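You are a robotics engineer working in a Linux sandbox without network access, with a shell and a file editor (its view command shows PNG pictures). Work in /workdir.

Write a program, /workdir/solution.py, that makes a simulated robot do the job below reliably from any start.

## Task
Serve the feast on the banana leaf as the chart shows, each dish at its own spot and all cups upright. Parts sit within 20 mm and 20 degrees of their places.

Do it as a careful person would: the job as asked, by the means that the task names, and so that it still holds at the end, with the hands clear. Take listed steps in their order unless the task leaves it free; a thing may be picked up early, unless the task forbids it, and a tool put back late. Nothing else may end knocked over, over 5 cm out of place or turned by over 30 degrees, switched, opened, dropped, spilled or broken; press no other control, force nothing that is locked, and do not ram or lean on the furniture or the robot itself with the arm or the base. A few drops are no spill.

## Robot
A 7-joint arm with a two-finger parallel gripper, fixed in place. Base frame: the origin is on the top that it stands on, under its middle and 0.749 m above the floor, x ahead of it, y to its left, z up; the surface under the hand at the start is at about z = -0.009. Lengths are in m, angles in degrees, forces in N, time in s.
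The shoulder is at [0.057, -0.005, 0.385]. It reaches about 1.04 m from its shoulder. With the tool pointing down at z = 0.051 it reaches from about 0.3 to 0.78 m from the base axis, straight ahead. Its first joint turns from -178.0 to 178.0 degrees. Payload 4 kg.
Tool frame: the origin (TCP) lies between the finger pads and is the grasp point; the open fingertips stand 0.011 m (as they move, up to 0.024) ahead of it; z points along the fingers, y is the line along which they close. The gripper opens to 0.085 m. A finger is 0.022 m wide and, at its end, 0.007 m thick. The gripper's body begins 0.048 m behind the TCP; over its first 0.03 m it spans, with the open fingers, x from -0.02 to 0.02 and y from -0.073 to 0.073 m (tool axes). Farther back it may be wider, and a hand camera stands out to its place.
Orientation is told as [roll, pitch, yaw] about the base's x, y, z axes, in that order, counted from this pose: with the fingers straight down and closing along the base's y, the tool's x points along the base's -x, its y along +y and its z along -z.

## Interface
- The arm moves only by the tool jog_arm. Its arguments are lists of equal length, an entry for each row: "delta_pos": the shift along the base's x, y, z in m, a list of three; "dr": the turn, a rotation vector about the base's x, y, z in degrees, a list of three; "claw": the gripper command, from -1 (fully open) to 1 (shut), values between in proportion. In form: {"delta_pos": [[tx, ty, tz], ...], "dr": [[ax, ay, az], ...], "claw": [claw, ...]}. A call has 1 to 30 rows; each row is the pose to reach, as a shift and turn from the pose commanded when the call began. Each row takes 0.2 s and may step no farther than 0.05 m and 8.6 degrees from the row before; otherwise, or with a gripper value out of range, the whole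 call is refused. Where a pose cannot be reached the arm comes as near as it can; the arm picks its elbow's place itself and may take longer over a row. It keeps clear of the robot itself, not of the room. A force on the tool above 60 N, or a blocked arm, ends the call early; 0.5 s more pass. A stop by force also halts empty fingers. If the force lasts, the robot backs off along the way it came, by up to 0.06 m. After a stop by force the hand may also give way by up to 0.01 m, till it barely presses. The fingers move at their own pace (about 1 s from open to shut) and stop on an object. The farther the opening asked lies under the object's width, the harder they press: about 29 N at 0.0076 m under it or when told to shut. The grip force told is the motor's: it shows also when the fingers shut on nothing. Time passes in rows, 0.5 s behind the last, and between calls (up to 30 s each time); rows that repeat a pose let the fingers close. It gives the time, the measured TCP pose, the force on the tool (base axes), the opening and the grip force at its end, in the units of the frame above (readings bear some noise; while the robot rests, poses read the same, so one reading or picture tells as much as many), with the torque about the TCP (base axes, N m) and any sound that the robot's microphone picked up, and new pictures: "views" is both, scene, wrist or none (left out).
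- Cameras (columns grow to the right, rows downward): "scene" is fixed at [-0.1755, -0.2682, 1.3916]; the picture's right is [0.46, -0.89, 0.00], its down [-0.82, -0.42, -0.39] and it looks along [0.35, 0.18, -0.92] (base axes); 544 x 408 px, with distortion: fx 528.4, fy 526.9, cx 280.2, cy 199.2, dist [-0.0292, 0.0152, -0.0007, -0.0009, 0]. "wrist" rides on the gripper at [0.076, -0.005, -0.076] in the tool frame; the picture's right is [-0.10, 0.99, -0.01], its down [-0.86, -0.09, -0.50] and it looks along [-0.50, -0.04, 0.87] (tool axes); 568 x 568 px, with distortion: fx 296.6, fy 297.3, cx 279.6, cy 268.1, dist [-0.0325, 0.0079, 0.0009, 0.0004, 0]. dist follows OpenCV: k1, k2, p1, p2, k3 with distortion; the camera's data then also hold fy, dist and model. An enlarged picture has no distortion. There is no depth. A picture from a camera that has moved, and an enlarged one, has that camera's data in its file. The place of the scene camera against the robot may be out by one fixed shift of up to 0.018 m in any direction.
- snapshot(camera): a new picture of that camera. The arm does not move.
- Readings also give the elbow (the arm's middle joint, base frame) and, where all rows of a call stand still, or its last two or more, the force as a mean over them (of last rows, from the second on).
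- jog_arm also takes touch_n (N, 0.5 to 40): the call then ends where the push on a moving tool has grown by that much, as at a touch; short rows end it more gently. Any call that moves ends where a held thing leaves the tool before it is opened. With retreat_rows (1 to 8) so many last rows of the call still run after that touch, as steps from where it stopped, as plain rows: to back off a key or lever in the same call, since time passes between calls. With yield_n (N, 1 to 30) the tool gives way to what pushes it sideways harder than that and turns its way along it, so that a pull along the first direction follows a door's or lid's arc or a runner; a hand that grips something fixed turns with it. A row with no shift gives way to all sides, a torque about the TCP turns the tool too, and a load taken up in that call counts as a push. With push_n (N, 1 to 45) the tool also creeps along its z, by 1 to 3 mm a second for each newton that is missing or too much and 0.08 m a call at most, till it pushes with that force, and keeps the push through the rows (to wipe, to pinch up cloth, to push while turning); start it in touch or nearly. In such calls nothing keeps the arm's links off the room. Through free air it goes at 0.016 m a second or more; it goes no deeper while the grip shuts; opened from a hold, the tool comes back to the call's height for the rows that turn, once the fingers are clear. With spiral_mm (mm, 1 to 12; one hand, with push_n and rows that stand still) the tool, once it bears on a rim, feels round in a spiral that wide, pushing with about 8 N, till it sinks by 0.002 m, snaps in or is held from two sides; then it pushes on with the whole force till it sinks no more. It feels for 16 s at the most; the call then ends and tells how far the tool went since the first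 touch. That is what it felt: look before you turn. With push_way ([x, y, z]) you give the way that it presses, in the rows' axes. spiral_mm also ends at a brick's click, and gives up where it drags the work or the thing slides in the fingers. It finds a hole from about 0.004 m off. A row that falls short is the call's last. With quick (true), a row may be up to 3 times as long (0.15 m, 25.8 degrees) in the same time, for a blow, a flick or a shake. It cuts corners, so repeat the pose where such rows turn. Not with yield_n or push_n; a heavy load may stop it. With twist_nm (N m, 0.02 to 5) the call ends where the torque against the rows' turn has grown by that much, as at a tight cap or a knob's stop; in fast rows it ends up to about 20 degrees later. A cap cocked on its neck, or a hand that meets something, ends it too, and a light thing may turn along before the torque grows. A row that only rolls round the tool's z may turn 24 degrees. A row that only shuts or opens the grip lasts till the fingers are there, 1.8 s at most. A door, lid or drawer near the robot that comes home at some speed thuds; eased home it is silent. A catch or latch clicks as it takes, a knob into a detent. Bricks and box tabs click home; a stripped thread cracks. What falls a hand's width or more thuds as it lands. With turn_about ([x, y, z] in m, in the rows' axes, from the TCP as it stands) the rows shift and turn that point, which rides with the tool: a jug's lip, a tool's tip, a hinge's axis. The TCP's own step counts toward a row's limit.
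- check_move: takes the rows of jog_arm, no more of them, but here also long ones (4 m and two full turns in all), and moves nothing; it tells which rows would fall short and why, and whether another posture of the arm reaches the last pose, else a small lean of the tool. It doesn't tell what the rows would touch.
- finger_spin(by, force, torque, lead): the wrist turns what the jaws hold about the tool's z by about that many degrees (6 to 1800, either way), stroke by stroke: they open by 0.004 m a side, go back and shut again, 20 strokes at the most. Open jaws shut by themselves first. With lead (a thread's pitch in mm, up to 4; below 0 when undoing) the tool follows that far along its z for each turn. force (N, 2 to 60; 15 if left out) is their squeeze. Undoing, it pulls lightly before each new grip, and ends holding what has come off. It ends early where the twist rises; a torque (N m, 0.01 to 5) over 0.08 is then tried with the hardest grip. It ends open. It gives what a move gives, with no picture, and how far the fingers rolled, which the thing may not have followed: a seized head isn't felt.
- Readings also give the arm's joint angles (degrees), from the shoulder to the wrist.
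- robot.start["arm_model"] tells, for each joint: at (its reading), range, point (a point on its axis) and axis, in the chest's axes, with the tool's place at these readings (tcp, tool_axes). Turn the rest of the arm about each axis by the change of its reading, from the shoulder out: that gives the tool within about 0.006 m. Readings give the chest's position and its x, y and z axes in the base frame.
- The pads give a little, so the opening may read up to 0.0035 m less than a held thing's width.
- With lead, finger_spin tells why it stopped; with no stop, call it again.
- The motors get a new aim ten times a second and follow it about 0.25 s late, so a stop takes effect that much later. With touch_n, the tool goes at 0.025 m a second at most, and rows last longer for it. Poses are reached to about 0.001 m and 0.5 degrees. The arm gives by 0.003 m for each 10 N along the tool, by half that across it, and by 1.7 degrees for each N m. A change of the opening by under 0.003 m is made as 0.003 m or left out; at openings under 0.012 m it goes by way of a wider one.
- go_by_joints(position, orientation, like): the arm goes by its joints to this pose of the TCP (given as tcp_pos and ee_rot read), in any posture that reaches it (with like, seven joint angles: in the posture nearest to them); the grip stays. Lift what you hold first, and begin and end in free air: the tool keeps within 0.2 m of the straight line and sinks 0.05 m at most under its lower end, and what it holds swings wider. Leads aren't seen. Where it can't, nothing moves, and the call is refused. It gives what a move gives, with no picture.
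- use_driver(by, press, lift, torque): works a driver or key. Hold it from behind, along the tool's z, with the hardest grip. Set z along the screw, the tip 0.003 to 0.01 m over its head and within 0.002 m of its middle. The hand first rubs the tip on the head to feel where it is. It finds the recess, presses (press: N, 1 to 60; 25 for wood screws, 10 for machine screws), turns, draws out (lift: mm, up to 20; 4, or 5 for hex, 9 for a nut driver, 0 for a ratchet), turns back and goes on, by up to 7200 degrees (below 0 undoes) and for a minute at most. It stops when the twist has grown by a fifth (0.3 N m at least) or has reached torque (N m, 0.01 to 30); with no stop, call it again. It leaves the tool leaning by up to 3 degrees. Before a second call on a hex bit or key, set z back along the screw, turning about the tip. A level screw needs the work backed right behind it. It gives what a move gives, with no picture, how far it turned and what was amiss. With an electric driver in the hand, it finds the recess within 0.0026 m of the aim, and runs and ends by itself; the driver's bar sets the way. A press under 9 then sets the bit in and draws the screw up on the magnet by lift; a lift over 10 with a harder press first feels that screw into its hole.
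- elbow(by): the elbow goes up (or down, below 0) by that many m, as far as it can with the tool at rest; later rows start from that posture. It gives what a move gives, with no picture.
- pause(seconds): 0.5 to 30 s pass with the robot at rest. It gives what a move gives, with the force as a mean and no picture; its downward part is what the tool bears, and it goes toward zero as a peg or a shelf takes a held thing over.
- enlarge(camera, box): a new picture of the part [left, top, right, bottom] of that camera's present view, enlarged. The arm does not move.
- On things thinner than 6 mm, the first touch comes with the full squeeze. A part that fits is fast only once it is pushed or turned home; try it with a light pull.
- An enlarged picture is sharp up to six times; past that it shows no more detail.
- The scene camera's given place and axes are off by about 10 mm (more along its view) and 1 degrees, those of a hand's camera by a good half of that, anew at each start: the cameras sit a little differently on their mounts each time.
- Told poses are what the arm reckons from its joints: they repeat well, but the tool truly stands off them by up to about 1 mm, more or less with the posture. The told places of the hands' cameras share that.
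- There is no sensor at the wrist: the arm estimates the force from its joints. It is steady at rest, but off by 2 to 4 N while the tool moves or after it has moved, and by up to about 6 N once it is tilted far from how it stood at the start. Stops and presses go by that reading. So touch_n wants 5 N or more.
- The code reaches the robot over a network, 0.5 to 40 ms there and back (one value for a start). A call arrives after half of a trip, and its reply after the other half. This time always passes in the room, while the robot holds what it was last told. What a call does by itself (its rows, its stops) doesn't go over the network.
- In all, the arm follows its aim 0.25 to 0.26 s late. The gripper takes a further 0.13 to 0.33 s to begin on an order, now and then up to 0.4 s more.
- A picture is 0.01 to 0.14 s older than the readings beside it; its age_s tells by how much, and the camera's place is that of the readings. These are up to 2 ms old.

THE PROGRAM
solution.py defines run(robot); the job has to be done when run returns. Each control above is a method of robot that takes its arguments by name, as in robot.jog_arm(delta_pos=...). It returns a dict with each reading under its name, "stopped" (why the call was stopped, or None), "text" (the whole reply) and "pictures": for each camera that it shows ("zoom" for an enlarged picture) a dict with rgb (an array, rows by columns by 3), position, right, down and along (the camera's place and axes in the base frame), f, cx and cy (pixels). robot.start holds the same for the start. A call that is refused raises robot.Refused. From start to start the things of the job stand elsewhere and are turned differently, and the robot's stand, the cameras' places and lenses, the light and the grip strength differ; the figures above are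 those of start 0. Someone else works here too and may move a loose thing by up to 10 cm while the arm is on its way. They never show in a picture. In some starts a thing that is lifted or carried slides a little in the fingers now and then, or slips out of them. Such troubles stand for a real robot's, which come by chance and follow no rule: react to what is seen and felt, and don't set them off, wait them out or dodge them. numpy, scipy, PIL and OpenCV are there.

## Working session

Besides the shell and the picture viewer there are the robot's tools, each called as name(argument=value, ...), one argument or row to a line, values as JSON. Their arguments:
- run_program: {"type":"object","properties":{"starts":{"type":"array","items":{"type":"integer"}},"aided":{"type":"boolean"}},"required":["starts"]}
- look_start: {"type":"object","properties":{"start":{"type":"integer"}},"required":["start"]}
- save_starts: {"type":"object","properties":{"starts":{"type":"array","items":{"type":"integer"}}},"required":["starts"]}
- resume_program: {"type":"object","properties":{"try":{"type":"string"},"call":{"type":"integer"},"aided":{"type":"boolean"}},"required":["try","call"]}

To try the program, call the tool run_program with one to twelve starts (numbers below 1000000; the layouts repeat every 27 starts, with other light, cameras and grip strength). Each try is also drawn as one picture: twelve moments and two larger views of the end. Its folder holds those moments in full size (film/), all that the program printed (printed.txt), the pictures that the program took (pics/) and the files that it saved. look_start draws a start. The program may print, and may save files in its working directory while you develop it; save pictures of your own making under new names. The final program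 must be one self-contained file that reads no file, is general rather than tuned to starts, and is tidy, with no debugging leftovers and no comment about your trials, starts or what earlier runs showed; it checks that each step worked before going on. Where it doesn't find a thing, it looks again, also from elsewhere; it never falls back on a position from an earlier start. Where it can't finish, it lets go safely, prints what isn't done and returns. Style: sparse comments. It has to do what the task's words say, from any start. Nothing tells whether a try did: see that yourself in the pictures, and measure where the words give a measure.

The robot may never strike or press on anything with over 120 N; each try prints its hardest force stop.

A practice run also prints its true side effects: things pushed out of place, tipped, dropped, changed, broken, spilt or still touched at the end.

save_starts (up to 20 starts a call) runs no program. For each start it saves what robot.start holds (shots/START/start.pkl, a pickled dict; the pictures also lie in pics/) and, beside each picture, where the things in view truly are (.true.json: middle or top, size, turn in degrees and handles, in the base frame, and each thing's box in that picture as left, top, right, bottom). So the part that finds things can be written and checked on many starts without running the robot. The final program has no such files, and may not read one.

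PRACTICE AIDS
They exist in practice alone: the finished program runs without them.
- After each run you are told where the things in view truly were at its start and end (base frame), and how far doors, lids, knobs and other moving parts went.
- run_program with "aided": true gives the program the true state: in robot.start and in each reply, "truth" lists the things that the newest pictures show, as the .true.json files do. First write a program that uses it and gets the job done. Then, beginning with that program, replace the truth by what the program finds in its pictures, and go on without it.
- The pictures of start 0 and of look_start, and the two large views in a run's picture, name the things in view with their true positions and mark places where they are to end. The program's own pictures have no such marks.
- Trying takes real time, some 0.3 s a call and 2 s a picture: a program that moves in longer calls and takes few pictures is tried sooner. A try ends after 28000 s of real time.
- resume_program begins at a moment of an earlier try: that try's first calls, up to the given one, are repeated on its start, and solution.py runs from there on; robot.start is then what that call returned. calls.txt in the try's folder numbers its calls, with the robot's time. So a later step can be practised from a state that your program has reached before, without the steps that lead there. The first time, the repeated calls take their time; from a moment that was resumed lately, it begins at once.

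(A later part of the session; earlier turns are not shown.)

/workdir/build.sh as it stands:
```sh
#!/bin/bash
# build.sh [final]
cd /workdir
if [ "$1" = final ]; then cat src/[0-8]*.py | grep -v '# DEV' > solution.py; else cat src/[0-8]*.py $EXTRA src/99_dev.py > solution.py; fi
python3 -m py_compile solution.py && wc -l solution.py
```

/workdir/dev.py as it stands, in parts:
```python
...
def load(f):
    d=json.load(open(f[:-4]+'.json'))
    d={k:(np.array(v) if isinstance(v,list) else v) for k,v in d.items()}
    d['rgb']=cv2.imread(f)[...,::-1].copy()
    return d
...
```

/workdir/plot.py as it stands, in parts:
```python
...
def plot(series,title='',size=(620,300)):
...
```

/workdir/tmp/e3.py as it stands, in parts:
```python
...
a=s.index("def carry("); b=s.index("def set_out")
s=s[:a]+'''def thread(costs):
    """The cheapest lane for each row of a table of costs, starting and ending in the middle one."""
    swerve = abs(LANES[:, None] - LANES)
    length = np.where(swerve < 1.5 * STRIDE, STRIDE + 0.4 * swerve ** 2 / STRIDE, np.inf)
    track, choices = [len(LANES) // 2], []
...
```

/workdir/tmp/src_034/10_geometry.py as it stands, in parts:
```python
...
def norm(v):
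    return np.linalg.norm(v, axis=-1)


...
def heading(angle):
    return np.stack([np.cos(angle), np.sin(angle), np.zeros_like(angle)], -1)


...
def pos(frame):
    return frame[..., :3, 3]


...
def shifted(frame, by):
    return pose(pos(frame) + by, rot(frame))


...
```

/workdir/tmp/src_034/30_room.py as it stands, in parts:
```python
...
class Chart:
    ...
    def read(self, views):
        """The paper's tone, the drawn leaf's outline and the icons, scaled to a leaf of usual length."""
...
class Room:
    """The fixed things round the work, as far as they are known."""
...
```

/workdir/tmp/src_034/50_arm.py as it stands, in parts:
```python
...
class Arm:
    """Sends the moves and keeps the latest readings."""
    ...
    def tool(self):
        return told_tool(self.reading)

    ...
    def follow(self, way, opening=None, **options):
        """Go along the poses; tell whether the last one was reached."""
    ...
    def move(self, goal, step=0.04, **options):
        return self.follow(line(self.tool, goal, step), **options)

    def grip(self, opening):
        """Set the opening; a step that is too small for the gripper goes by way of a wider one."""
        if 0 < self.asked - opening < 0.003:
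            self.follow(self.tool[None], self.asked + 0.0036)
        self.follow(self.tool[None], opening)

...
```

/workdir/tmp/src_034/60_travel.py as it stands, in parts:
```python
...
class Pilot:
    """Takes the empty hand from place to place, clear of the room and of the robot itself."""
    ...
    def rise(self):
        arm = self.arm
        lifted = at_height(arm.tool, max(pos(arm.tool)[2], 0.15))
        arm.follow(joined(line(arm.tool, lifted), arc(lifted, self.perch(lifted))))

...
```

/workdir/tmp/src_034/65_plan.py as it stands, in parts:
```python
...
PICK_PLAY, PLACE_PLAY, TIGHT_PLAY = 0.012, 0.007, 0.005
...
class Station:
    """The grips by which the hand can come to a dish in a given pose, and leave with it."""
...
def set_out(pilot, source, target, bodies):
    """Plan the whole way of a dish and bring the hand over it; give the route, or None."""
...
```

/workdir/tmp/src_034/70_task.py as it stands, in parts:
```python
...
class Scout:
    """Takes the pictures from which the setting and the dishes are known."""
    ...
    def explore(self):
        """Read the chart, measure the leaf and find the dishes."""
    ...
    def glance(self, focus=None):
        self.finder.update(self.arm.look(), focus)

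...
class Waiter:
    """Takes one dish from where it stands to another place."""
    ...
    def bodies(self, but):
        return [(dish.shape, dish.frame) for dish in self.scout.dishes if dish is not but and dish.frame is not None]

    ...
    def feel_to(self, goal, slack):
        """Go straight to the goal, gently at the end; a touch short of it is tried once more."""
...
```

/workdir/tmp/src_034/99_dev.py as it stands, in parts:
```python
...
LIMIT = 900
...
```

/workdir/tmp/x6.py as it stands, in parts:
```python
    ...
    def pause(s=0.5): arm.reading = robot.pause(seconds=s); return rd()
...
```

```bash
cd /workdir && python3 - <<'E'
import pickle,glob,re
import numpy as np
for run in sorted(glob.glob('runs/019_*')+glob.glob('runs/020_*')):
    L=pickle.load(open(run+'/log.pkl','rb'));txt=open(run+'/dev.txt').read()
    print(run,len(L))
    seqs=[];cur=[]
    for k,(n,kw,r) in enumerate(L):
        if n=='jog_arm' and np.abs(kw['delta_pos']).max()<1e-4 and 'views' not in kw and 'gripper_width' in r:
            cur.append((k,[(1-c)/2*85 for c in kw['claw']],r['gripper_width']*1000,r['gripper_force']))
        else:
            if len(cur)>5: seqs.append(cur)
            cur=[]
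    for s in seqs[:9]:
        cl=[x for i,x in enumerate(s) if i==0 or x[1][-1]<=s[i-1][1][-1]+1e-6]
        print('  @%d'%s[0][0],' '.join('%.1f:%+.1f/%.1f'%(a[-1],w-a[-1],f) for k,a,w,f in cl[:16]))
E
head -30 tmp/x2.py
```

```text
runs/019_start216 380
  @69 40.6:+0.3/0.0 40.2:-0.2/0.0 39.9:+0.1/0.0 39.5:+0.5/0.1 39.2:-0.1/0.7 38.8:+0.3/0.1 38.5:-0.2/1.1 38.1:+0.2/0.7 37.8:-1.0/2.2
  @96 56.8:+0.3/0.2 56.4:-0.1/0.1 56.1:+0.2/0.1 55.7:+0.6/0.0 55.4:-0.3/0.1 55.0:+0.1/0.1 54.7:+0.4/0.2 54.3:+0.2/0.1 54.0:+0.5/0.1 53.6:+0.9/0.1 53.3:+0.3/0.5 52.9:+0.7/0.9 52.6:+0.2/1.3
  @131 27.5:-0.0/0.0 27.2:-0.5/0.2 26.8:-0.1/0.1 26.5:+0.2/0.1 26.1:+0.3/2.0
  @252 56.8:+0.9/0.0 56.4:-0.1/0.1 56.1:+0.2/0.0 55.7:-0.0/0.1 55.4:+0.3/0.1 55.0:+0.7/0.0 54.7:-0.2/0.0 54.3:+0.2/0.0 54.0:+0.5/0.0 53.6:-0.0/1.6
  @272 53.6:-0.0/0.1 53.6:-0.0/0.0 53.6:-0.0/0.0 53.6:-0.0/0.1 53.6:-0.0/0.0 53.6:-0.0/0.0 63.3:+0.2/0.2
  @297 56.8:+0.3/0.1 56.4:-0.1/0.1 56.1:+0.2/0.0 55.7:+0.6/0.0 55.4:-0.3/0.2 55.0:+0.7/0.5 54.7:+1.0/0.4 54.3:+0.5/0.6 54.0:-1.2/6.3
  @323 58.7:+0.2/0.0 58.4:+0.5/0.0 58.0:+0.9/0.0 57.7:+0.0/0.1 57.3:+0.4/0.1 57.0:-0.2/0.0 56.6:+0.2/0.7 56.3:+0.5/0.1 55.9:+0.4/1.3
runs/019_start218 481
  @68 53.5:+0.5/0.1 53.2:+0.8/0.1 52.8:-0.0/0.1 52.5:+0.3/0.0 52.1:-0.1/0.1 51.8:+0.2/0.0 51.4:+0.6/0.1 51.1:+0.1/0.6 50.7:+0.5/0.1 50.4:+0.0/1.1 50.0:+0.8/0.5 49.7:+0.7/1.5
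  @299 38.2:-0.3/0.0 37.9:+0.0/0.2 37.5:+0.4/0.0 37.2:-0.5/0.0 36.8:-0.1/0.0 36.5:+0.2/0.0 36.1:-0.1/0.1 35.8:+0.2/0.1 35.4:+0.6/0.1 35.1:+0.1/0.2 34.7:+0.8/0.9 34.4:+0.4/0.5 34.0:-1.1/15.4
  @340 38.2:+0.2/0.0 37.9:+0.5/0.1 37.5:-0.3/0.0 37.2:+0.0/0.1 36.8:+0.4/0.0 36.5:-0.1/0.5 36.1:+0.6/0.4 35.8:+0.2/1.0 35.4:+9.5/1.5
  @383 26.0:+0.0/0.0 25.6:+0.4/0.1 25.3:-0.5/0.0 24.9:-0.1/0.1 24.6:+0.2/0.0 24.2:+0.2/0.8 23.9:+0.9/0.6 23.5:+0.9/1.6
  @412 53.5:-0.3/0.0 53.2:+0.0/0.1 52.8:+0.4/0.0 52.5:-0.1/0.0 52.1:+0.3/0.1 51.8:+0.6/0.1 51.4:+0.2/0.7 51.1:+0.5/0.7 50.7:+0.5/1.1 50.4:+0.4/1.5
  @441 55.3:+0.3/0.0 55.0:+0.6/0.1 54.6:+0.2/0.1 54.3:+0.5/0.1 53.9:+0.9/0.1 53.6:+0.4/0.6 53.2:+0.4/1.8
runs/019_start219 373
  @47 28.4:-0.3/0.1 28.0:+0.1/0.0 27.7:+0.4/0.0 27.3:+0.1/0.9 27.0:+0.8/0.3 26.6:-0.0/1.8
  @203 41.8:+0.4/0.1 41.5:+0.7/0.0 41.1:-0.4/0.2 40.8:-0.1/0.0 40.4:+0.7/0.1 40.1:+0.2/0.5 39.7:+0.6/0.1 39.4:+0.2/0.2 39.0:-0.9/7.6
  @230 41.8:-0.4/0.0 41.5:-0.1/0.0 41.1:+0.3/0.1 40.8:-0.5/0.0 40.4:-0.1/0.0 40.1:+0.2/0.2 39.7:-0.1/0.1 39.4:+0.2/0.8 39.0:-0.1/0.4 38.7:+0.2/0.9 38.3:-0.9/2.6
  @271 58.6:-0.1/0.1 58.2:+0.3/0.0 57.9:+0.6/0.2 57.5:+0.2/0.1 57.2:+0.5/0.0 56.8:+0.9/0.1 56.5:+0.5/0.8 56.1:+0.9/0.5 55.8:+0.4/1.2
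  @298 58.6:+0.6/0.1 58.2:-0.1/0.0 57.9:+0.2/0.0 57.5:+0.6/0.0 57.2:+0.1/0.0 56.8:+0.5/0.1 56.5:+0.8/0.1 56.1:+0.1/1.3
  @325 60.6:+0.5/0.1 60.2:+0.1/0.0 59.9:+0.4/0.1 59.5:-0.3/0.0 59.2:+0.0/0.0 58.8:+0.4/0.0 58.5:+0.0/0.9 58.1:+0.4/0.7 57.8:+1.0/0.3 57.4:+0.7/1.3
runs/020_start216 404
  @4 59.0:+0.2/0.1 51.4:+1.4/5.5 51.4:+1.4/6.1 51.4:+1.4/5.6 48.3:+2.5/10.8 48.3:+2.5/12.0 48.3:+2.5/11.3
  @14 59.0:-0.1/0.0 54.0:-0.1/0.6 54.0:-0.1/0.6 54.0:-0.1/1.0 48.4:+2.4/8.5 48.4:+2.4/9.2 48.4:+2.4/8.7
  @24 59.0:+0.2/0.0 52.8:+0.8/0.8 52.8:+0.8/0.6 52.8:+0.8/0.6 52.0:-1.5/21.5 52.0:-0.1/0.0 52.0:-0.1/0.0
  @34 59.0:+0.2/0.0 49.2:+0.1/0.6 49.2:+0.1/0.5 49.2:+0.1/0.5 52.1:+0.4/0.0 52.1:+0.4/0.2 52.1:+0.4/0.1
  @44 59.0:+0.2/0.1 51.2:+0.1/0.0 51.2:+0.1/0.0 51.2:+0.1/0.1 54.8:+0.3/0.0 54.8:+0.3/0.1 54.8:+0.3/0.0
  @54 59.0:+0.2/0.0 49.7:+0.8/0.1 49.7:+0.8/0.0 49.7:+0.8/0.1 51.2:+0.1/0.1 51.2:+0.1/0.1 51.2:+0.1/0.1
  @64 59.0:+0.2/0.0 52.7:+0.4/0.0 52.7:+0.4/0.0 52.7:+0.4/0.1 49.5:+0.1/0.4 49.5:+0.1/0.7 49.5:+0.1/0.5
  @74 59.0:+0.2/0.0 52.9:+0.2/0.0 52.9:+0.2/0.0 52.9:+0.2/0.2 51.8:+0.7/0.1 51.8:+0.7/0.1 51.8:+0.7/0.0
  @84 59.0:+0.2/0.0 54.1:+0.4/0.0 54.1:+0.4/0.2 54.1:+0.4/0.1 52.2:+0.3/0.1 52.2:+0.3/0.1 52.2:+0.3/0.1
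runs/020_start219 406
  @6 61.0:+0.1/0.1 53.4:+1.7/5.6 53.4:+1.7/6.0 53.4:+1.7/5.8 50.3:+3.7/11.8 50.3:+3.7/11.6 50.3:+3.7/11.4
  @16 61.0:+0.1/0.0 56.0:+0.2/1.4 56.0:+0.2/1.5 56.0:+0.2/0.9 50.4:+3.6/11.6 50.4:+3.6/12.0 50.4:+3.6/12.6
  @26 61.0:+0.1/0.0 54.8:+0.7/2.3 54.8:+0.7/2.4 54.8:+0.7/2.0 54.0:+1.5/2.9 54.0:+1.1/4.3 54.0:+1.1/3.3
  @36 61.0:+0.1/0.1 51.2:+2.8/9.9 51.2:+2.8/9.8 51.2:+2.8/9.8 54.1:+1.4/3.5 54.1:+1.4/2.8 54.1:+1.4/3.7
  @46 61.0:+0.1/0.2 53.2:+1.6/5.4 53.2:+1.6/5.6 53.2:+1.6/5.8 56.8:+0.2/0.7 56.8:+0.2/1.2 56.8:+0.2/0.2
  @56 61.0:+0.4/0.1 51.7:+2.7/8.5 51.7:+2.7/8.6 51.7:+2.7/8.5 53.2:+1.9/4.5 53.2:+1.9/4.9 53.2:+1.9/5.5
  @66 61.0:-0.3/0.2 54.7:+0.8/3.1 54.7:+0.8/2.8 54.7:+0.8/3.4 51.5:+2.9/9.3 51.5:+2.9/9.0 51.5:+2.9/9.1
  @76 61.0:+0.4/0.1 54.9:-0.5/15.3 54.9:+0.2/0.1 54.9:+0.2/0.0 53.8:+0.2/0.0 53.8:+0.2/0.1 53.8:+0.2/0.0
  @86 61.0:+0.1/0.1 56.1:-0.2/0.1 56.1:-0.2/0.1 56.1:-0.2/0.0 54.2:-0.2/0.0 54.2:-0.2/0.2 54.2:-0.2/0.0


def run(robot):
    import pickle
    global LIMIT; LIMIT = 10 ** 5
    arm = Arm(robot); room = Room(); room.clearance = lambda p: 1 + 0 * p[..., 0]; pilot = Pilot(arm, room)
    T = {t['name']: t for t in robot.start['truth']}
    pilot.rise()
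    t = T['jaggery banana chunk']; shape = Shape('cube', t['size']); c = np.array(t['centre']); rng = np.random.default_rng(int(c[0] * 1000))
    yaw = np.radians(t['yaw']); yaw += np.round((bearing(c - PIVOT) - yaw) / (np.pi / 2)) * np.pi / 2
    tool = pose(c, about(Z, yaw) @ DOWN) @ hold_on(shape, np.zeros(1))[0]
    pilot.travel(shifted(tool, 0.1 * Z)[None], opening=shape.width + 0.014)
    arm.move(tool, 0.01)
    arm.grip(shape.width - 0.005); W = arm.opening * 1000 + 0.5
    def g(w, rows=((0, 0, 0),), **k):
        return robot.jog_arm(delta_pos=[list(r) for r in rows], dr=[[0, 0, 0]] * len(rows), claw=[1 - 2 * w / 85] * len(rows), **k)
    out = []
    for k in range(420):
        d = rng.uniform(0.1, 3); gap = rng.choice([3.2, 4.5, 7, 10, 15]); mode = rng.choice(['one', 'one', 'move', 'four']); wait = rng.random() < 0.3
        ask = W - d
        a = g(ask + gap, [(0, 0, 0.002 * (mode == 'move'))])
        if wait or mode == 'move': a = robot.pause(seconds=1.0)
        R = [a, g(ask, {'one': [(0, 0, 0)], 'move': [(0, 0, -0.002)], 'four': [(0, 0, 0)] * 4}[mode])]
        R += [robot.pause(seconds=0.5) for _ in range(2)]
        out.append((d, gap, mode, wait, ask, [(r['t'], r['gripper_width'] * 1000, r['gripper_force'], bool(r['stopped'])) for r in R]))
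        if k % 10 == 9:
            arm.reading = R[-1]; arm.grip(shape.width + 0.008); arm.move(tool)
            pickle.dump(out, open('x.pkl', 'wb'))
```

```bash
cd /workdir; cat plot.py; cat > tmp/a40.py <<'E'
import pickle,glob,sys,numpy as np
sys.path.insert(0,'/workdir')
rows=[]
for run in sorted(sum((glob.glob('/workdir/runs/%s_*'%p) for p in ('019','034','032','033','027')),[])):
    L=pickle.load(open(run+'/log.pkl','rb'));prev=None;pa=85
    for n,kw,r in L:
        if 'gripper_width' not in r: continue
        if n=='jog_arm':
            a=(1-kw['claw'][-1])/2*85
            if prev is not None and abs(a-pa)>2.5 and r['gripper_force']<0.25 and not r['stopped']: rows.append((int(run[-3:]),prev['gripper_width']*1000,prev['gripper_force'],pa,a,r['gripper_width']*1000,len(kw['claw'])))
            pa=a
        prev=r
np.save('/workdir/tmp/air.npy',rows);print(len(rows))
R=np.array(rows)
for s in (276,284,218):
    w=np.unique(R[R[:,0]==s,5].round(1));print(s,w[(w>45)&(w<56)],w[(w>17)&(w<26)])
E
python3 tmp/a40.py
```

```text
import cv2,numpy as np
def plot(series,title='',size=(620,300)):
    im=np.full((size[1],size[0],3),255,np.uint8);X=np.concatenate([s[0] for s in series]);Y=np.concatenate([s[1] for s in series])
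    lo=np.array([X.min(),Y.min()]);hi=np.array([X.max(),Y.max()])+1e-9
    f=lambda x,y:(int(40+(x-lo[0])/(hi[0]-lo[0])*(size[0]-50)),int(size[1]-20-(y-lo[1])/(hi[1]-lo[1])*(size[1]-40)))
    for k in range(2):
        st=10**np.floor(np.log10((hi[k]-lo[k])/2.5));st*=5 if (hi[k]-lo[k])/st>18 else 2 if (hi[k]-lo[k])/st>9 else 1
        for v in np.arange(np.ceil(lo[k]/st)*st,hi[k],st):
            a,b=(f(v,lo[1]),f(v,hi[1])) if k==0 else (f(lo[0],v),f(hi[0],v));cv2.line(im,a,b,(225,)*3);cv2.putText(im,'%g'%round(v,6),(a[0]-8,a[1]+14) if k==0 else (2,a[1]+4),0,0.38,(0,0,0))
    for x,y,c in series:
        for p in zip(x,y): cv2.circle(im,f(*p),2,c,-1)
    cv2.putText(im,title,(45,13),0,0.42,(0,0,0));return im
2463
276 [46.  47.2 48.  48.8 50.  50.8 51.2 52.  53.2] [17.6 18.  18.4 18.8 19.2 19.6 20.  20.4 21.2 21.6 22.4 22.8 23.2 23.6
 24.  24.4 24.8 25.2]
284 [45.6 48.3 49.7 50.  50.5 53.2 53.7 55.1 55.9] [19.2 19.7 20.  20.5 20.8 21.3 21.6 21.9 22.4 22.7 23.2 23.5 24.  24.3
 24.8 25.1 25.7 25.9]
218 [46.4 46.8 47.3 48.4 48.8 49.2 49.6 49.9 50.4 50.8 51.2 51.6 52.  52.4
 52.8 53.2 54.  54.4 54.8 55.2 55.6 55.9] [24.8 25.6]
```

```bash
cd /workdir && cat > tmp/a41.py <<'E'
import sys,numpy as np,cv2
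sys.path.insert(0,'/workdir')
from plot import plot
R=np.load('/workdir/tmp/air.npy');s,w0,f0,a0,a,w,n=R.T
cl=(a<a0)&(f0<0.25)&(n==1)&(abs(w-a)<1.5)&(abs(w0-a0)<1.2)
op=(a>a0)&(n==1)&(abs(w-a)<1.5)&(a<84)
ims=[plot([((w0-a)[m],(w-a)[m],(200,0,0))],'close: e0 vs w0-ask',(620,280)) for m in (cl&(w0-a<6),cl&(w0-a>6)&(w0-a<20))]
ims+=[plot([((a0-a)[cl&(w0-a>6)&(w0-a<20)],(w-a)[cl&(w0-a>6)&(w0-a<20)],(200,0,0))],'close: e0 vs ask0-ask',(620,280))]
m=op&(f0<0.25)&(a-w0<20)
ims+=[plot([((a-w0)[m],(w-a)[m],(0,0,200))],'open: e0 vs ask-w0',(620,280))]
cv2.imwrite('/workdir/tmp/t.png',np.vstack([np.hstack(ims[:2]),np.hstack(ims[2:])]))
E
python3 tmp/a41.py
```

```text
(no output)
```

View /workdir/tmp/t.png

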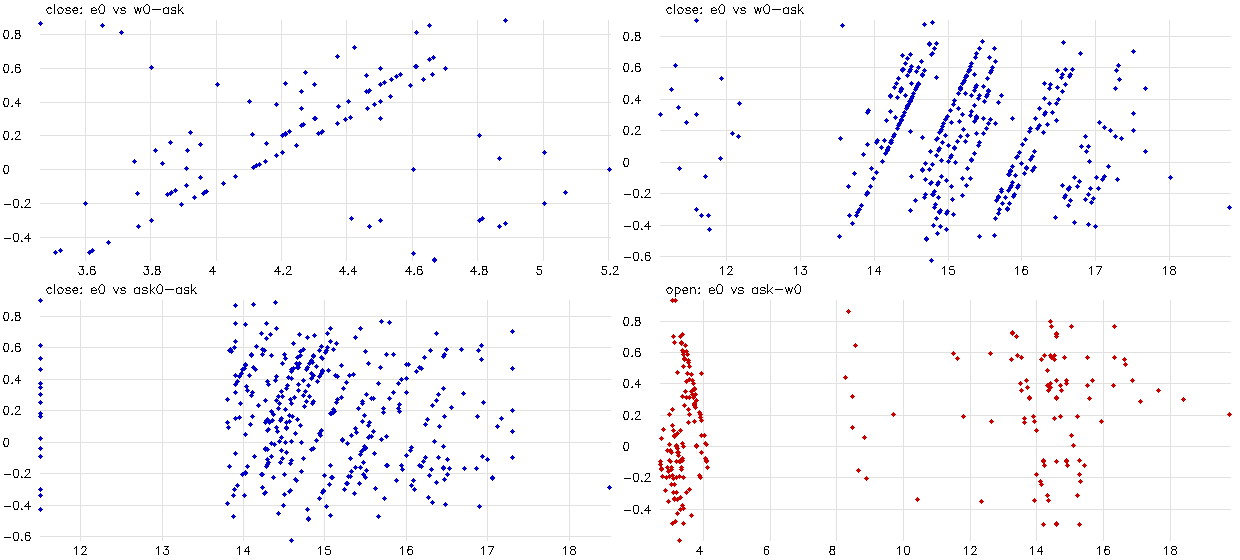

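```bash
cd /workdir && cat > tmp/x12.py <<'E'


def run(robot):
    import pickle
    global LIMIT; LIMIT = 10 ** 5
    scout = Scout(Pilot(Arm(robot), Room())); arm, pilot = scout.arm, scout.pilot; waiter = Waiter(scout)
    scout.explore()
    rng = np.random.default_rng(int(robot.start['pictures']['wrist']['f'] * 1000)); out = []
    def three():
        f = [arm.squeeze]; w = [arm.opening]
        for _ in range(2):
            if len(f) == 2 and max(f) < 0.25: break
            arm.grip(arm.asked); f.append(arm.squeeze); w.append(arm.opening)
        return (1000 * (arm.asked - dish.shape.width), 1000 * (np.array(w) - dish.shape.width), f)
    def height():
        arm.reading = robot.pause(seconds=0.5)
        t = min(arm.reading['truth'], key=lambda t: norm(np.array(t['centre']) - pos(dish.frame)))
        return 1000 * (np.array(t['centre']) - pos(dish.frame)), t['tilt']
    for n, dish in enumerate(scout.dishes):
        if dish.lost or dish.name not in ('rice', 'pappadam', 'banana', 'fritter'): continue
        st = Station(pilot, dish.shape, dish.frame, PICK_PLAY)
        route = set_out(pilot, st, st, waiter.bodies(dish))
        if route is None: continue
        scout.glance(dish)
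        if dish.lost: continue
        mend = dish.frame @ np.linalg.inv(st.frame)
        start, hover = mend @ st.tool[route.take], mend @ st.hover(route.take)
        if arm.move(hover) and waiter.feel_to(start, 0.003):
            for k in range(12):
                arm.grip(dish.shape.width + rng.uniform(0.004, 0.005)); S = []
                for _ in range(8):
                    w0 = 1000 * (arm.opening - dish.shape.width)
                    arm.follow(arm.tool[None], arm.opening - 0.0038); S.append(three() + (w0,))
                    if np.mean(S[-1][2]) > 0.45: break
                    arm.follow(arm.tool[None], arm.opening + 0.0033)
                top = shifted(start, 0.04 * st.up[route.take])
                arm.move(top, 0.012); stop1 = arm.reading['stopped']; A = three()
                side = heading(np.array(rng.uniform(0, 6.3)))
                arm.follow(np.array([shifted(top, 0.008 * s * side + h * Z) for s, h in ((1, 0), (-1, 0.005), (1, 0.02), (-1, 0.02), (1, 0), (-1, 0), (1, 0), (-1, 0), (0, 0))])); stop2 = arm.reading['stopped']
                B = three()
                out.append((n, S, A, B, height(), stop1, stop2))
                arm.move(shifted(start, 0.004 * Z), 0.012); arm.move(start, 0.002, touch_n=7); arm.grip(st.opening)
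                arm.move(shifted(start, 0.001 * rng.uniform(-1, 1) * start[:3, 1]))
        pickle.dump(out, open('x.pkl', 'wb'))
        arm.grip(st.opening); arm.move(hover)
    pilot.rise()
E
EXTRA=tmp/x12.py ./build.sh
```

```text
2081 solution.py
```

run_program(
  starts=[271,272,276,284,229,218],
  aided=true,
)

```text
start 271: the program ran to its end; ended at 2227 s after 1984 calls; force stops 0; side effects: none; picture: runs/036_start271/film.png
truly, at the start (base frame, m): thoran cup middle [0.257, -0.3, 0.023], turned 129.0 degrees; curd relish cup middle [0.415, 0.243, 0.025], turned -131.0 degrees; beetroot relish cup middle [0.565, -0.195, 0.023], turned -19.0 degrees; avial cup middle [0.302, 0.307, 0.023], turned -33.0 degrees; fried bean cup middle [0.497, 0.426, 0.023], turned -77.0 degrees; pumpkin curry cup middle [0.465, -0.345, 0.023], turned 126.0 degrees; ginger pickle cup middle [0.256, 0.418, 0.02], turned 33.0 degrees; mango pickle cup middle [0.323, -0.147, 0.022], turned -59.0 degrees; lime pickle cup middle [0.365, -0.331, 0.02], turned 141.0 degrees; jaggery payasam tumbler middle [0.341, 0.39, 0.036], turned 65.0 degrees; red rice mound middle [0.206, 0.302, 0.026], turned -76.0 degrees; red rice mound middle [0.383, 0.136, 0.028], turned -15.0 degrees; small pappadam middle [0.248, -0.217, 0.018], turned -140.0 degrees; rice fritter middle [0.334, 0.235, 0.024], turned -35.0 degrees; jaggery banana chunk middle [0.452, 0.518, 0.006], turned 38.0 degrees; jaggery banana chunk middle [0.162, -0.286, 0.006], turned 127.0 degrees
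truly, at the end (base frame, m): thoran cup middle [0.257, -0.3, 0.023], turned 129.0 degrees; curd relish cup middle [0.416, 0.243, 0.025], turned -131.0 degrees; beetroot relish cup middle [0.565, -0.195, 0.023], turned -19.0 degrees; avial cup middle [0.302, 0.307, 0.023], turned -33.0 degrees; fried bean cup middle [0.497, 0.426, 0.023], turned -77.0 degrees; pumpkin curry cup middle [0.465, -0.345, 0.023], turned 126.0 degrees; ginger pickle cup middle [0.256, 0.418, 0.02], turned 33.0 degrees; mango pickle cup middle [0.323, -0.147, 0.022], turned -59.0 degrees; lime pickle cup middle [0.365, -0.331, 0.02], turned 141.0 degrees; jaggery payasam tumbler middle [0.341, 0.39, 0.036], turned 65.0 degrees; milk payasam tumbler middle [0.114, -0.163, 0.019], turned -87.0 degrees; red rice mound middle [0.205, 0.303, 0.026], turned -77.0 degrees; red rice mound middle [0.382, 0.137, 0.028], turned -15.0 degrees; small pappadam middle [0.247, -0.217, 0.018], turned -141.0 degrees; rice fritter middle [0.332, 0.237, 0.024], turned -30.0 degrees; jaggery banana chunk middle [0.452, 0.518, 0.006], turned 38.0 degrees

start 272: the program ran to its end; ended at 2075 s after 1872 calls; force stops 0; side effects: none; picture: runs/036_start272/film.png
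truly, at the start (base frame, m): thoran cup middle [0.521, -0.171, 0.017], turned 115.0 degrees; curd relish cup middle [0.303, 0.339, 0.019], turned -13.0 degrees; beetroot relish cup middle [0.522, 0.1, 0.019], turned -87.0 degrees; avial cup middle [0.054, 0.313, 0.017], turned -25.0 degrees; pumpkin curry cup middle [0.7, 0.038, 0.017], turned 59.0 degrees; ginger pickle cup middle [-0.056, 0.324, 0.015], turned 18.0 degrees; mango pickle cup middle [0.585, -0.072, 0.015], turned 110.0 degrees; lime pickle cup middle [-0.005, 0.36, 0.015], turned 61.0 degrees; jaggery payasam tumbler middle [0.182, 0.406, 0.03], turned 5.0 degrees; milk payasam tumbler middle [0.423, 0.065, 0.031], turned 156.0 degrees; red rice mound middle [0.169, 0.472, 0.021], turned 43.0 degrees; red rice mound middle [0.326, 0.209, 0.023], turned -132.0 degrees; small pappadam middle [0.141, 0.343, 0.012], turned -18.0 degrees; rice fritter middle [0.433, -0.033, 0.017], turned -165.0 degrees; jaggery banana chunk middle [0.112, 0.429, 0.012], turned -171.0 degrees; jaggery banana chunk middle [0.56, -0.244, 0.001], turned 53.0 degrees
truly, at the end (base frame, m): thoran cup middle [0.521, -0.171, 0.017], turned 115.0 degrees; curd relish cup middle [0.303, 0.339, 0.019], turned -13.0 degrees; beetroot relish cup middle [0.522, 0.1, 0.019], turned -87.0 degrees; avial cup middle [0.054, 0.313, 0.017], turned -25.0 degrees; fried bean cup middle [0.36, -0.154, 0.017], turned 161.0 degrees; pumpkin curry cup middle [0.7, 0.038, 0.017], turned 59.0 degrees; ginger pickle cup middle [-0.056, 0.324, 0.015], turned 18.0 degrees; mango pickle cup middle [0.585, -0.072, 0.015], turned 110.0 degrees; lime pickle cup middle [-0.005, 0.36, 0.015], turned 61.0 degrees; jaggery payasam tumbler middle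 [0.182, 0.406, 0.03], turned 5.0 degrees; milk payasam tumbler middle [0.423, 0.065, 0.031], turned 156.0 degrees; red rice mound middle [0.17, 0.471, 0.021], turned 45.0 degrees; red rice mound middle [0.33, 0.211, 0.023], turned -131.0 degrees; small pappadam middle [0.142, 0.344, 0.012], turned -15.0 degrees; rice fritter middle [0.436, -0.031, 0.017], turned -165.0 degrees; jaggery banana chunk middle [0.112, 0.429, 0.012], turned -171.0 degrees

start 276: the program ran to its end; ended at 2203 s after 1929 calls; force stops 0; side effects: none; picture: runs/036_start276/film.png
truly, at the start (base frame, m): thoran cup middle [0.425, 0.088, 0.02], turned 123.0 degrees; curd relish cup middle [0.614, 0.121, 0.019], turned -109.0 degrees; beetroot relish cup middle [0.254, -0.461, 0.019], turned -124.0 degrees; avial cup middle [0.57, 0.016, 0.019], turned -138.0 degrees; fried bean cup middle [0.072, -0.338, 0.019], turned 62.0 degrees; pumpkin curry cup middle [0.048, -0.175, 0.019], turned 118.0 degrees; ginger pickle cup middle [0.509, 0.114, 0.016], turned -69.0 degrees; mango pickle cup middle [0.155, -0.222, 0.018], turned -119.0 degrees; lime pickle cup middle [0.472, 0.263, 0.016], turned 123.0 degrees; jaggery payasam tumbler middle [0.619, 0.184, 0.031], turned -146.0 degrees; milk payasam tumbler middle [0.276, -0.306, 0.033], turned 57.0 degrees; red rice mound middle [0.344, -0.041, 0.024], turned -45.0 degrees; red rice mound middle [0.425, -0.076, 0.024], turned -22.0 degrees; small pappadam middle [0.076, -0.466, 0.013], turned -129.0 degrees; rice fritter middle [0.173, -0.395, 0.018], turned 110.0 degrees; jaggery banana chunk middle [0.681, 0.121, 0.013], turned 81.0 degrees
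truly, at the end (base frame, m): thoran cup middle [0.425, 0.089, 0.02], turned 123.0 degrees; curd relish cup middle [0.614, 0.121, 0.019], turned -109.0 degrees; beetroot relish cup middle [0.254, -0.461, 0.019], turned -124.0 degrees; avial cup middle [0.57, 0.016, 0.019], turned -138.0 degrees; fried bean cup middle [0.072, -0.338, 0.019], turned 62.0 degrees; pumpkin curry cup middle [0.048, -0.175, 0.019], turned 118.0 degrees; ginger pickle cup middle [0.509, 0.114, 0.016], turned -69.0 degrees; mango pickle cup middle [0.155, -0.222, 0.018], turned -119.0 degrees; lime pickle cup middle [0.472, 0.263, 0.016], turned 123.0 degrees; jaggery payasam tumbler middle [0.619, 0.184, 0.031], turned -146.0 degrees; milk payasam tumbler middle [0.276, -0.306, 0.033], turned 57.0 degrees; red rice mound middle [0.344, -0.041, 0.024], turned -45.0 degrees; red rice mound middle [0.425, -0.076, 0.024], turned -21.0 degrees; small pappadam middle [0.075, -0.466, 0.013], turned -132.0 degrees; rice fritter middle [0.175, -0.393, 0.018], turned 113.0 degrees; jaggery banana chunk middle [0.681, 0.121, 0.013], turned 81.0 degrees

start 284: the program ran to its end; ended at 2371 s after 2093 calls; force stops 0; side effects: none; picture: runs/036_start284/film.png
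truly, at the start (base frame, m): thoran cup middle [0.022, 0.52, 0.019], turned -5.0 degrees; curd relish cup middle [0.423, -0.046, 0.019], turned 11.0 degrees; beetroot relish cup middle [0.004, 0.406, 0.019], turned -15.0 degrees; avial cup middle [0.224, 0.009, 0.019], turned 82.0 degrees; fried bean cup middle [-0.013, 0.587, 0.019], turned 59.0 degrees; pumpkin curry cup middle [0.549, 0.151, 0.019], turned -25.0 degrees; ginger pickle cup middle [-0.085, 0.464, 0.015], turned 110.0 degrees; mango pickle cup middle [-0.204, 0.392, 0.015], turned -3.0 degrees; lime pickle cup middle [0.366, 0.0, 0.015], turned -25.0 degrees; jaggery payasam tumbler middle [0.094, 0.569, 0.032], turned -2.0 degrees; milk payasam tumbler middle [0.464, -0.111, 0.032], turned 13.0 degrees; red rice mound middle [-0.077, 0.366, 0.022], turned 126.0 degrees; red rice mound middle [0.202, 0.341, 0.024], turned -120.0 degrees; small pappadam middle [0.334, 0.181, 0.015], turned 1.0 degrees; rice fritter middle [0.507, 0.042, 0.017], turned 139.0 degrees; jaggery banana chunk middle [-0.154, 0.34, 0.012], turned -119.0 degrees
truly, at the end (base frame, m): thoran cup middle [0.022, 0.52, 0.019], turned -5.0 degrees; curd relish cup middle [0.423, -0.046, 0.019], turned 11.0 degrees; beetroot relish cup middle [0.004, 0.406, 0.019], turned -15.0 degrees; avial cup middle [0.224, 0.009, 0.019], turned 82.0 degrees; fried bean cup middle [-0.013, 0.587, 0.019], turned 59.0 degrees; pumpkin curry cup middle [0.549, 0.151, 0.019], turned -25.0 degrees; ginger pickle cup middle [-0.085, 0.464, 0.015], turned 110.0 degrees; mango pickle cup middle [-0.204, 0.392, 0.015], turned -3.0 degrees; lime pickle cup middle [0.366, 0.0, 0.015], turned -25.0 degrees; jaggery payasam tumbler middle [0.094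, 0.569, 0.032], turned -2.0 degrees; milk payasam tumbler middle [0.464, -0.111, 0.032], turned 13.0 degrees; red rice mound middle [-0.077, 0.367, 0.022], turned 125.0 degrees; red rice mound middle [0.202, 0.341, 0.024], turned -120.0 degrees; small pappadam middle [0.334, 0.181, 0.015], turned 1.0 degrees; rice fritter middle [0.509, 0.04, 0.017], turned 140.0 degrees; jaggery banana chunk middle [-0.154, 0.34, 0.012], turned -119.0 degrees

start 229: the program ran to its end; ended at 2112 s after 1888 calls; force stops 0; side effects: none; picture: runs/036_start229/film.png
truly, at the start (base frame, m): thoran cup middle [0.285, 0.352, 0.018], turned 27.0 degrees; curd relish cup middle [0.216, 0.194, 0.018], turned -137.0 degrees; beetroot relish cup middle [0.274, 0.128, 0.018], turned 172.0 degrees; avial cup middle [0.772, -0.059, 0.018], turned 63.0 degrees; fried bean cup middle [0.586, -0.36, 0.006], turned -31.0 degrees; pumpkin curry cup middle [0.328, 0.215, 0.018], turned -165.0 degrees; ginger pickle cup middle [0.806, -0.185, 0.015], turned -16.0 degrees; mango pickle cup middle [0.157, 0.094, 0.015], turned -140.0 degrees; lime pickle cup middle [0.635, -0.208, 0.015], turned 7.0 degrees; jaggery payasam tumbler middle [0.239, 0.255, 0.031], turned -169.0 degrees; milk payasam tumbler middle [0.856, -0.099, 0.031], turned -3.0 degrees; red rice mound middle [0.388, 0.074, 0.023], turned -3.0 degrees; red rice mound middle [0.736, -0.229, 0.021], turned -28.0 degrees; small pappadam middle [0.883, -0.235, 0.004], turned -30.0 degrees; rice fritter middle [0.416, 0.2, 0.018], turned -119.0 degrees; jaggery banana chunk middle [0.31, 0.297, 0.011], turned -12.0 degrees
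truly, at the end (base frame, m): thoran cup middle [0.285, 0.352, 0.018], turned 27.0 degrees; curd relish cup middle [0.216, 0.194, 0.018], turned -137.0 degrees; beetroot relish cup middle [0.274, 0.128, 0.018], turned 172.0 degrees; avial cup middle [0.772, -0.059, 0.018], turned 63.0 degrees; fried bean cup middle [0.586, -0.36, 0.006], turned -31.0 degrees; pumpkin curry cup middle [0.328, 0.215, 0.018], turned -165.0 degrees; ginger pickle cup middle [0.806, -0.185, 0.015], turned -16.0 degrees; mango pickle cup middle [0.157, 0.094, 0.015], turned -140.0 degrees; lime pickle cup middle [0.635, -0.208, 0.015], turned 7.0 degrees; jaggery payasam tumbler middle [0.239, 0.255, 0.031], turned -169.0 degrees; milk payasam tumbler middle [0.856, -0.099, 0.031], turned -3.0 degrees; red rice mound middle [0.388, 0.074, 0.023], turned -3.0 degrees; red rice mound middle [0.736, -0.229, 0.021], turned -28.0 degrees; small pappadam middle [0.888, -0.238, 0.001], turned -26.0 degrees; rice fritter middle [0.417, 0.2, 0.018], turned -116.0 degrees; jaggery banana chunk middle [0.31, 0.297, 0.011], turned -12.0 degrees

start 218: the program ran to its end; ended at 2238 s after 1962 calls; force stops 0; side effects: none; picture: runs/036_start218/film.png
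truly, at the start (base frame, m): thoran cup middle [0.521, -0.171, 0.017], turned 115.0 degrees; curd relish cup middle [0.303, 0.339, 0.019], turned -13.0 degrees; beetroot relish cup middle [0.522, 0.1, 0.019], turned -87.0 degrees; avial cup middle [0.054, 0.313, 0.017], turned -25.0 degrees; pumpkin curry cup middle [0.7, 0.038, 0.017], turned 59.0 degrees; ginger pickle cup middle [-0.056, 0.324, 0.015], turned 18.0 degrees; mango pickle cup middle [0.585, -0.072, 0.015], turned 110.0 degrees; lime pickle cup middle [-0.005, 0.36, 0.015], turned 61.0 degrees; jaggery payasam tumbler middle [0.182, 0.406, 0.03], turned 5.0 degrees; milk payasam tumbler middle [0.423, 0.065, 0.031], turned 156.0 degrees; red rice mound middle [0.169, 0.472, 0.021], turned 43.0 degrees; red rice mound middle [0.326, 0.209, 0.023], turned -132.0 degrees; small pappadam middle [0.141, 0.343, 0.012], turned -18.0 degrees; rice fritter middle [0.433, -0.033, 0.017], turned -165.0 degrees; jaggery banana chunk middle [0.112, 0.429, 0.012], turned -171.0 degrees; small banana middle [0.536, 0.001, 0.016], turned -142.0 degrees
truly, at the end (base frame, m): thoran cup middle [0.521, -0.171, 0.017], turned 115.0 degrees; curd relish cup middle [0.303, 0.339, 0.019], turned -13.0 degrees; beetroot relish cup middle [0.522, 0.1, 0.019], turned -87.0 degrees; avial cup middle [0.054, 0.313, 0.017], turned -25.0 degrees; fried bean cup middle [0.36, -0.154, 0.017], turned 161.0 degrees; pumpkin curry cup middle [0.7, 0.038, 0.017], turned 59.0 degrees; ginger pickle cup middle [-0.056, 0.324, 0.015], turned 18.0 degrees; mango pickle cup middle [0.585, -0.072, 0.015], turned 110.0 degrees; lime pickle cup middle [-0.005, 0.36, 0.015], turned 61.0 degrees; jaggery payasam tumbler middle [0.182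, 0.406, 0.03], turned 5.0 degrees; milk payasam tumbler middle [0.423, 0.065, 0.031], turned 156.0 degrees; red rice mound middle [0.169, 0.472, 0.021], turned 44.0 degrees; red rice mound middle [0.325, 0.209, 0.023], turned -132.0 degrees; small pappadam middle [0.14, 0.344, 0.012], turned -17.0 degrees; rice fritter middle [0.432, -0.034, 0.017], turned -164.0 degrees; jaggery banana chunk middle [0.112, 0.429, 0.012], turned -171.0 degrees
```

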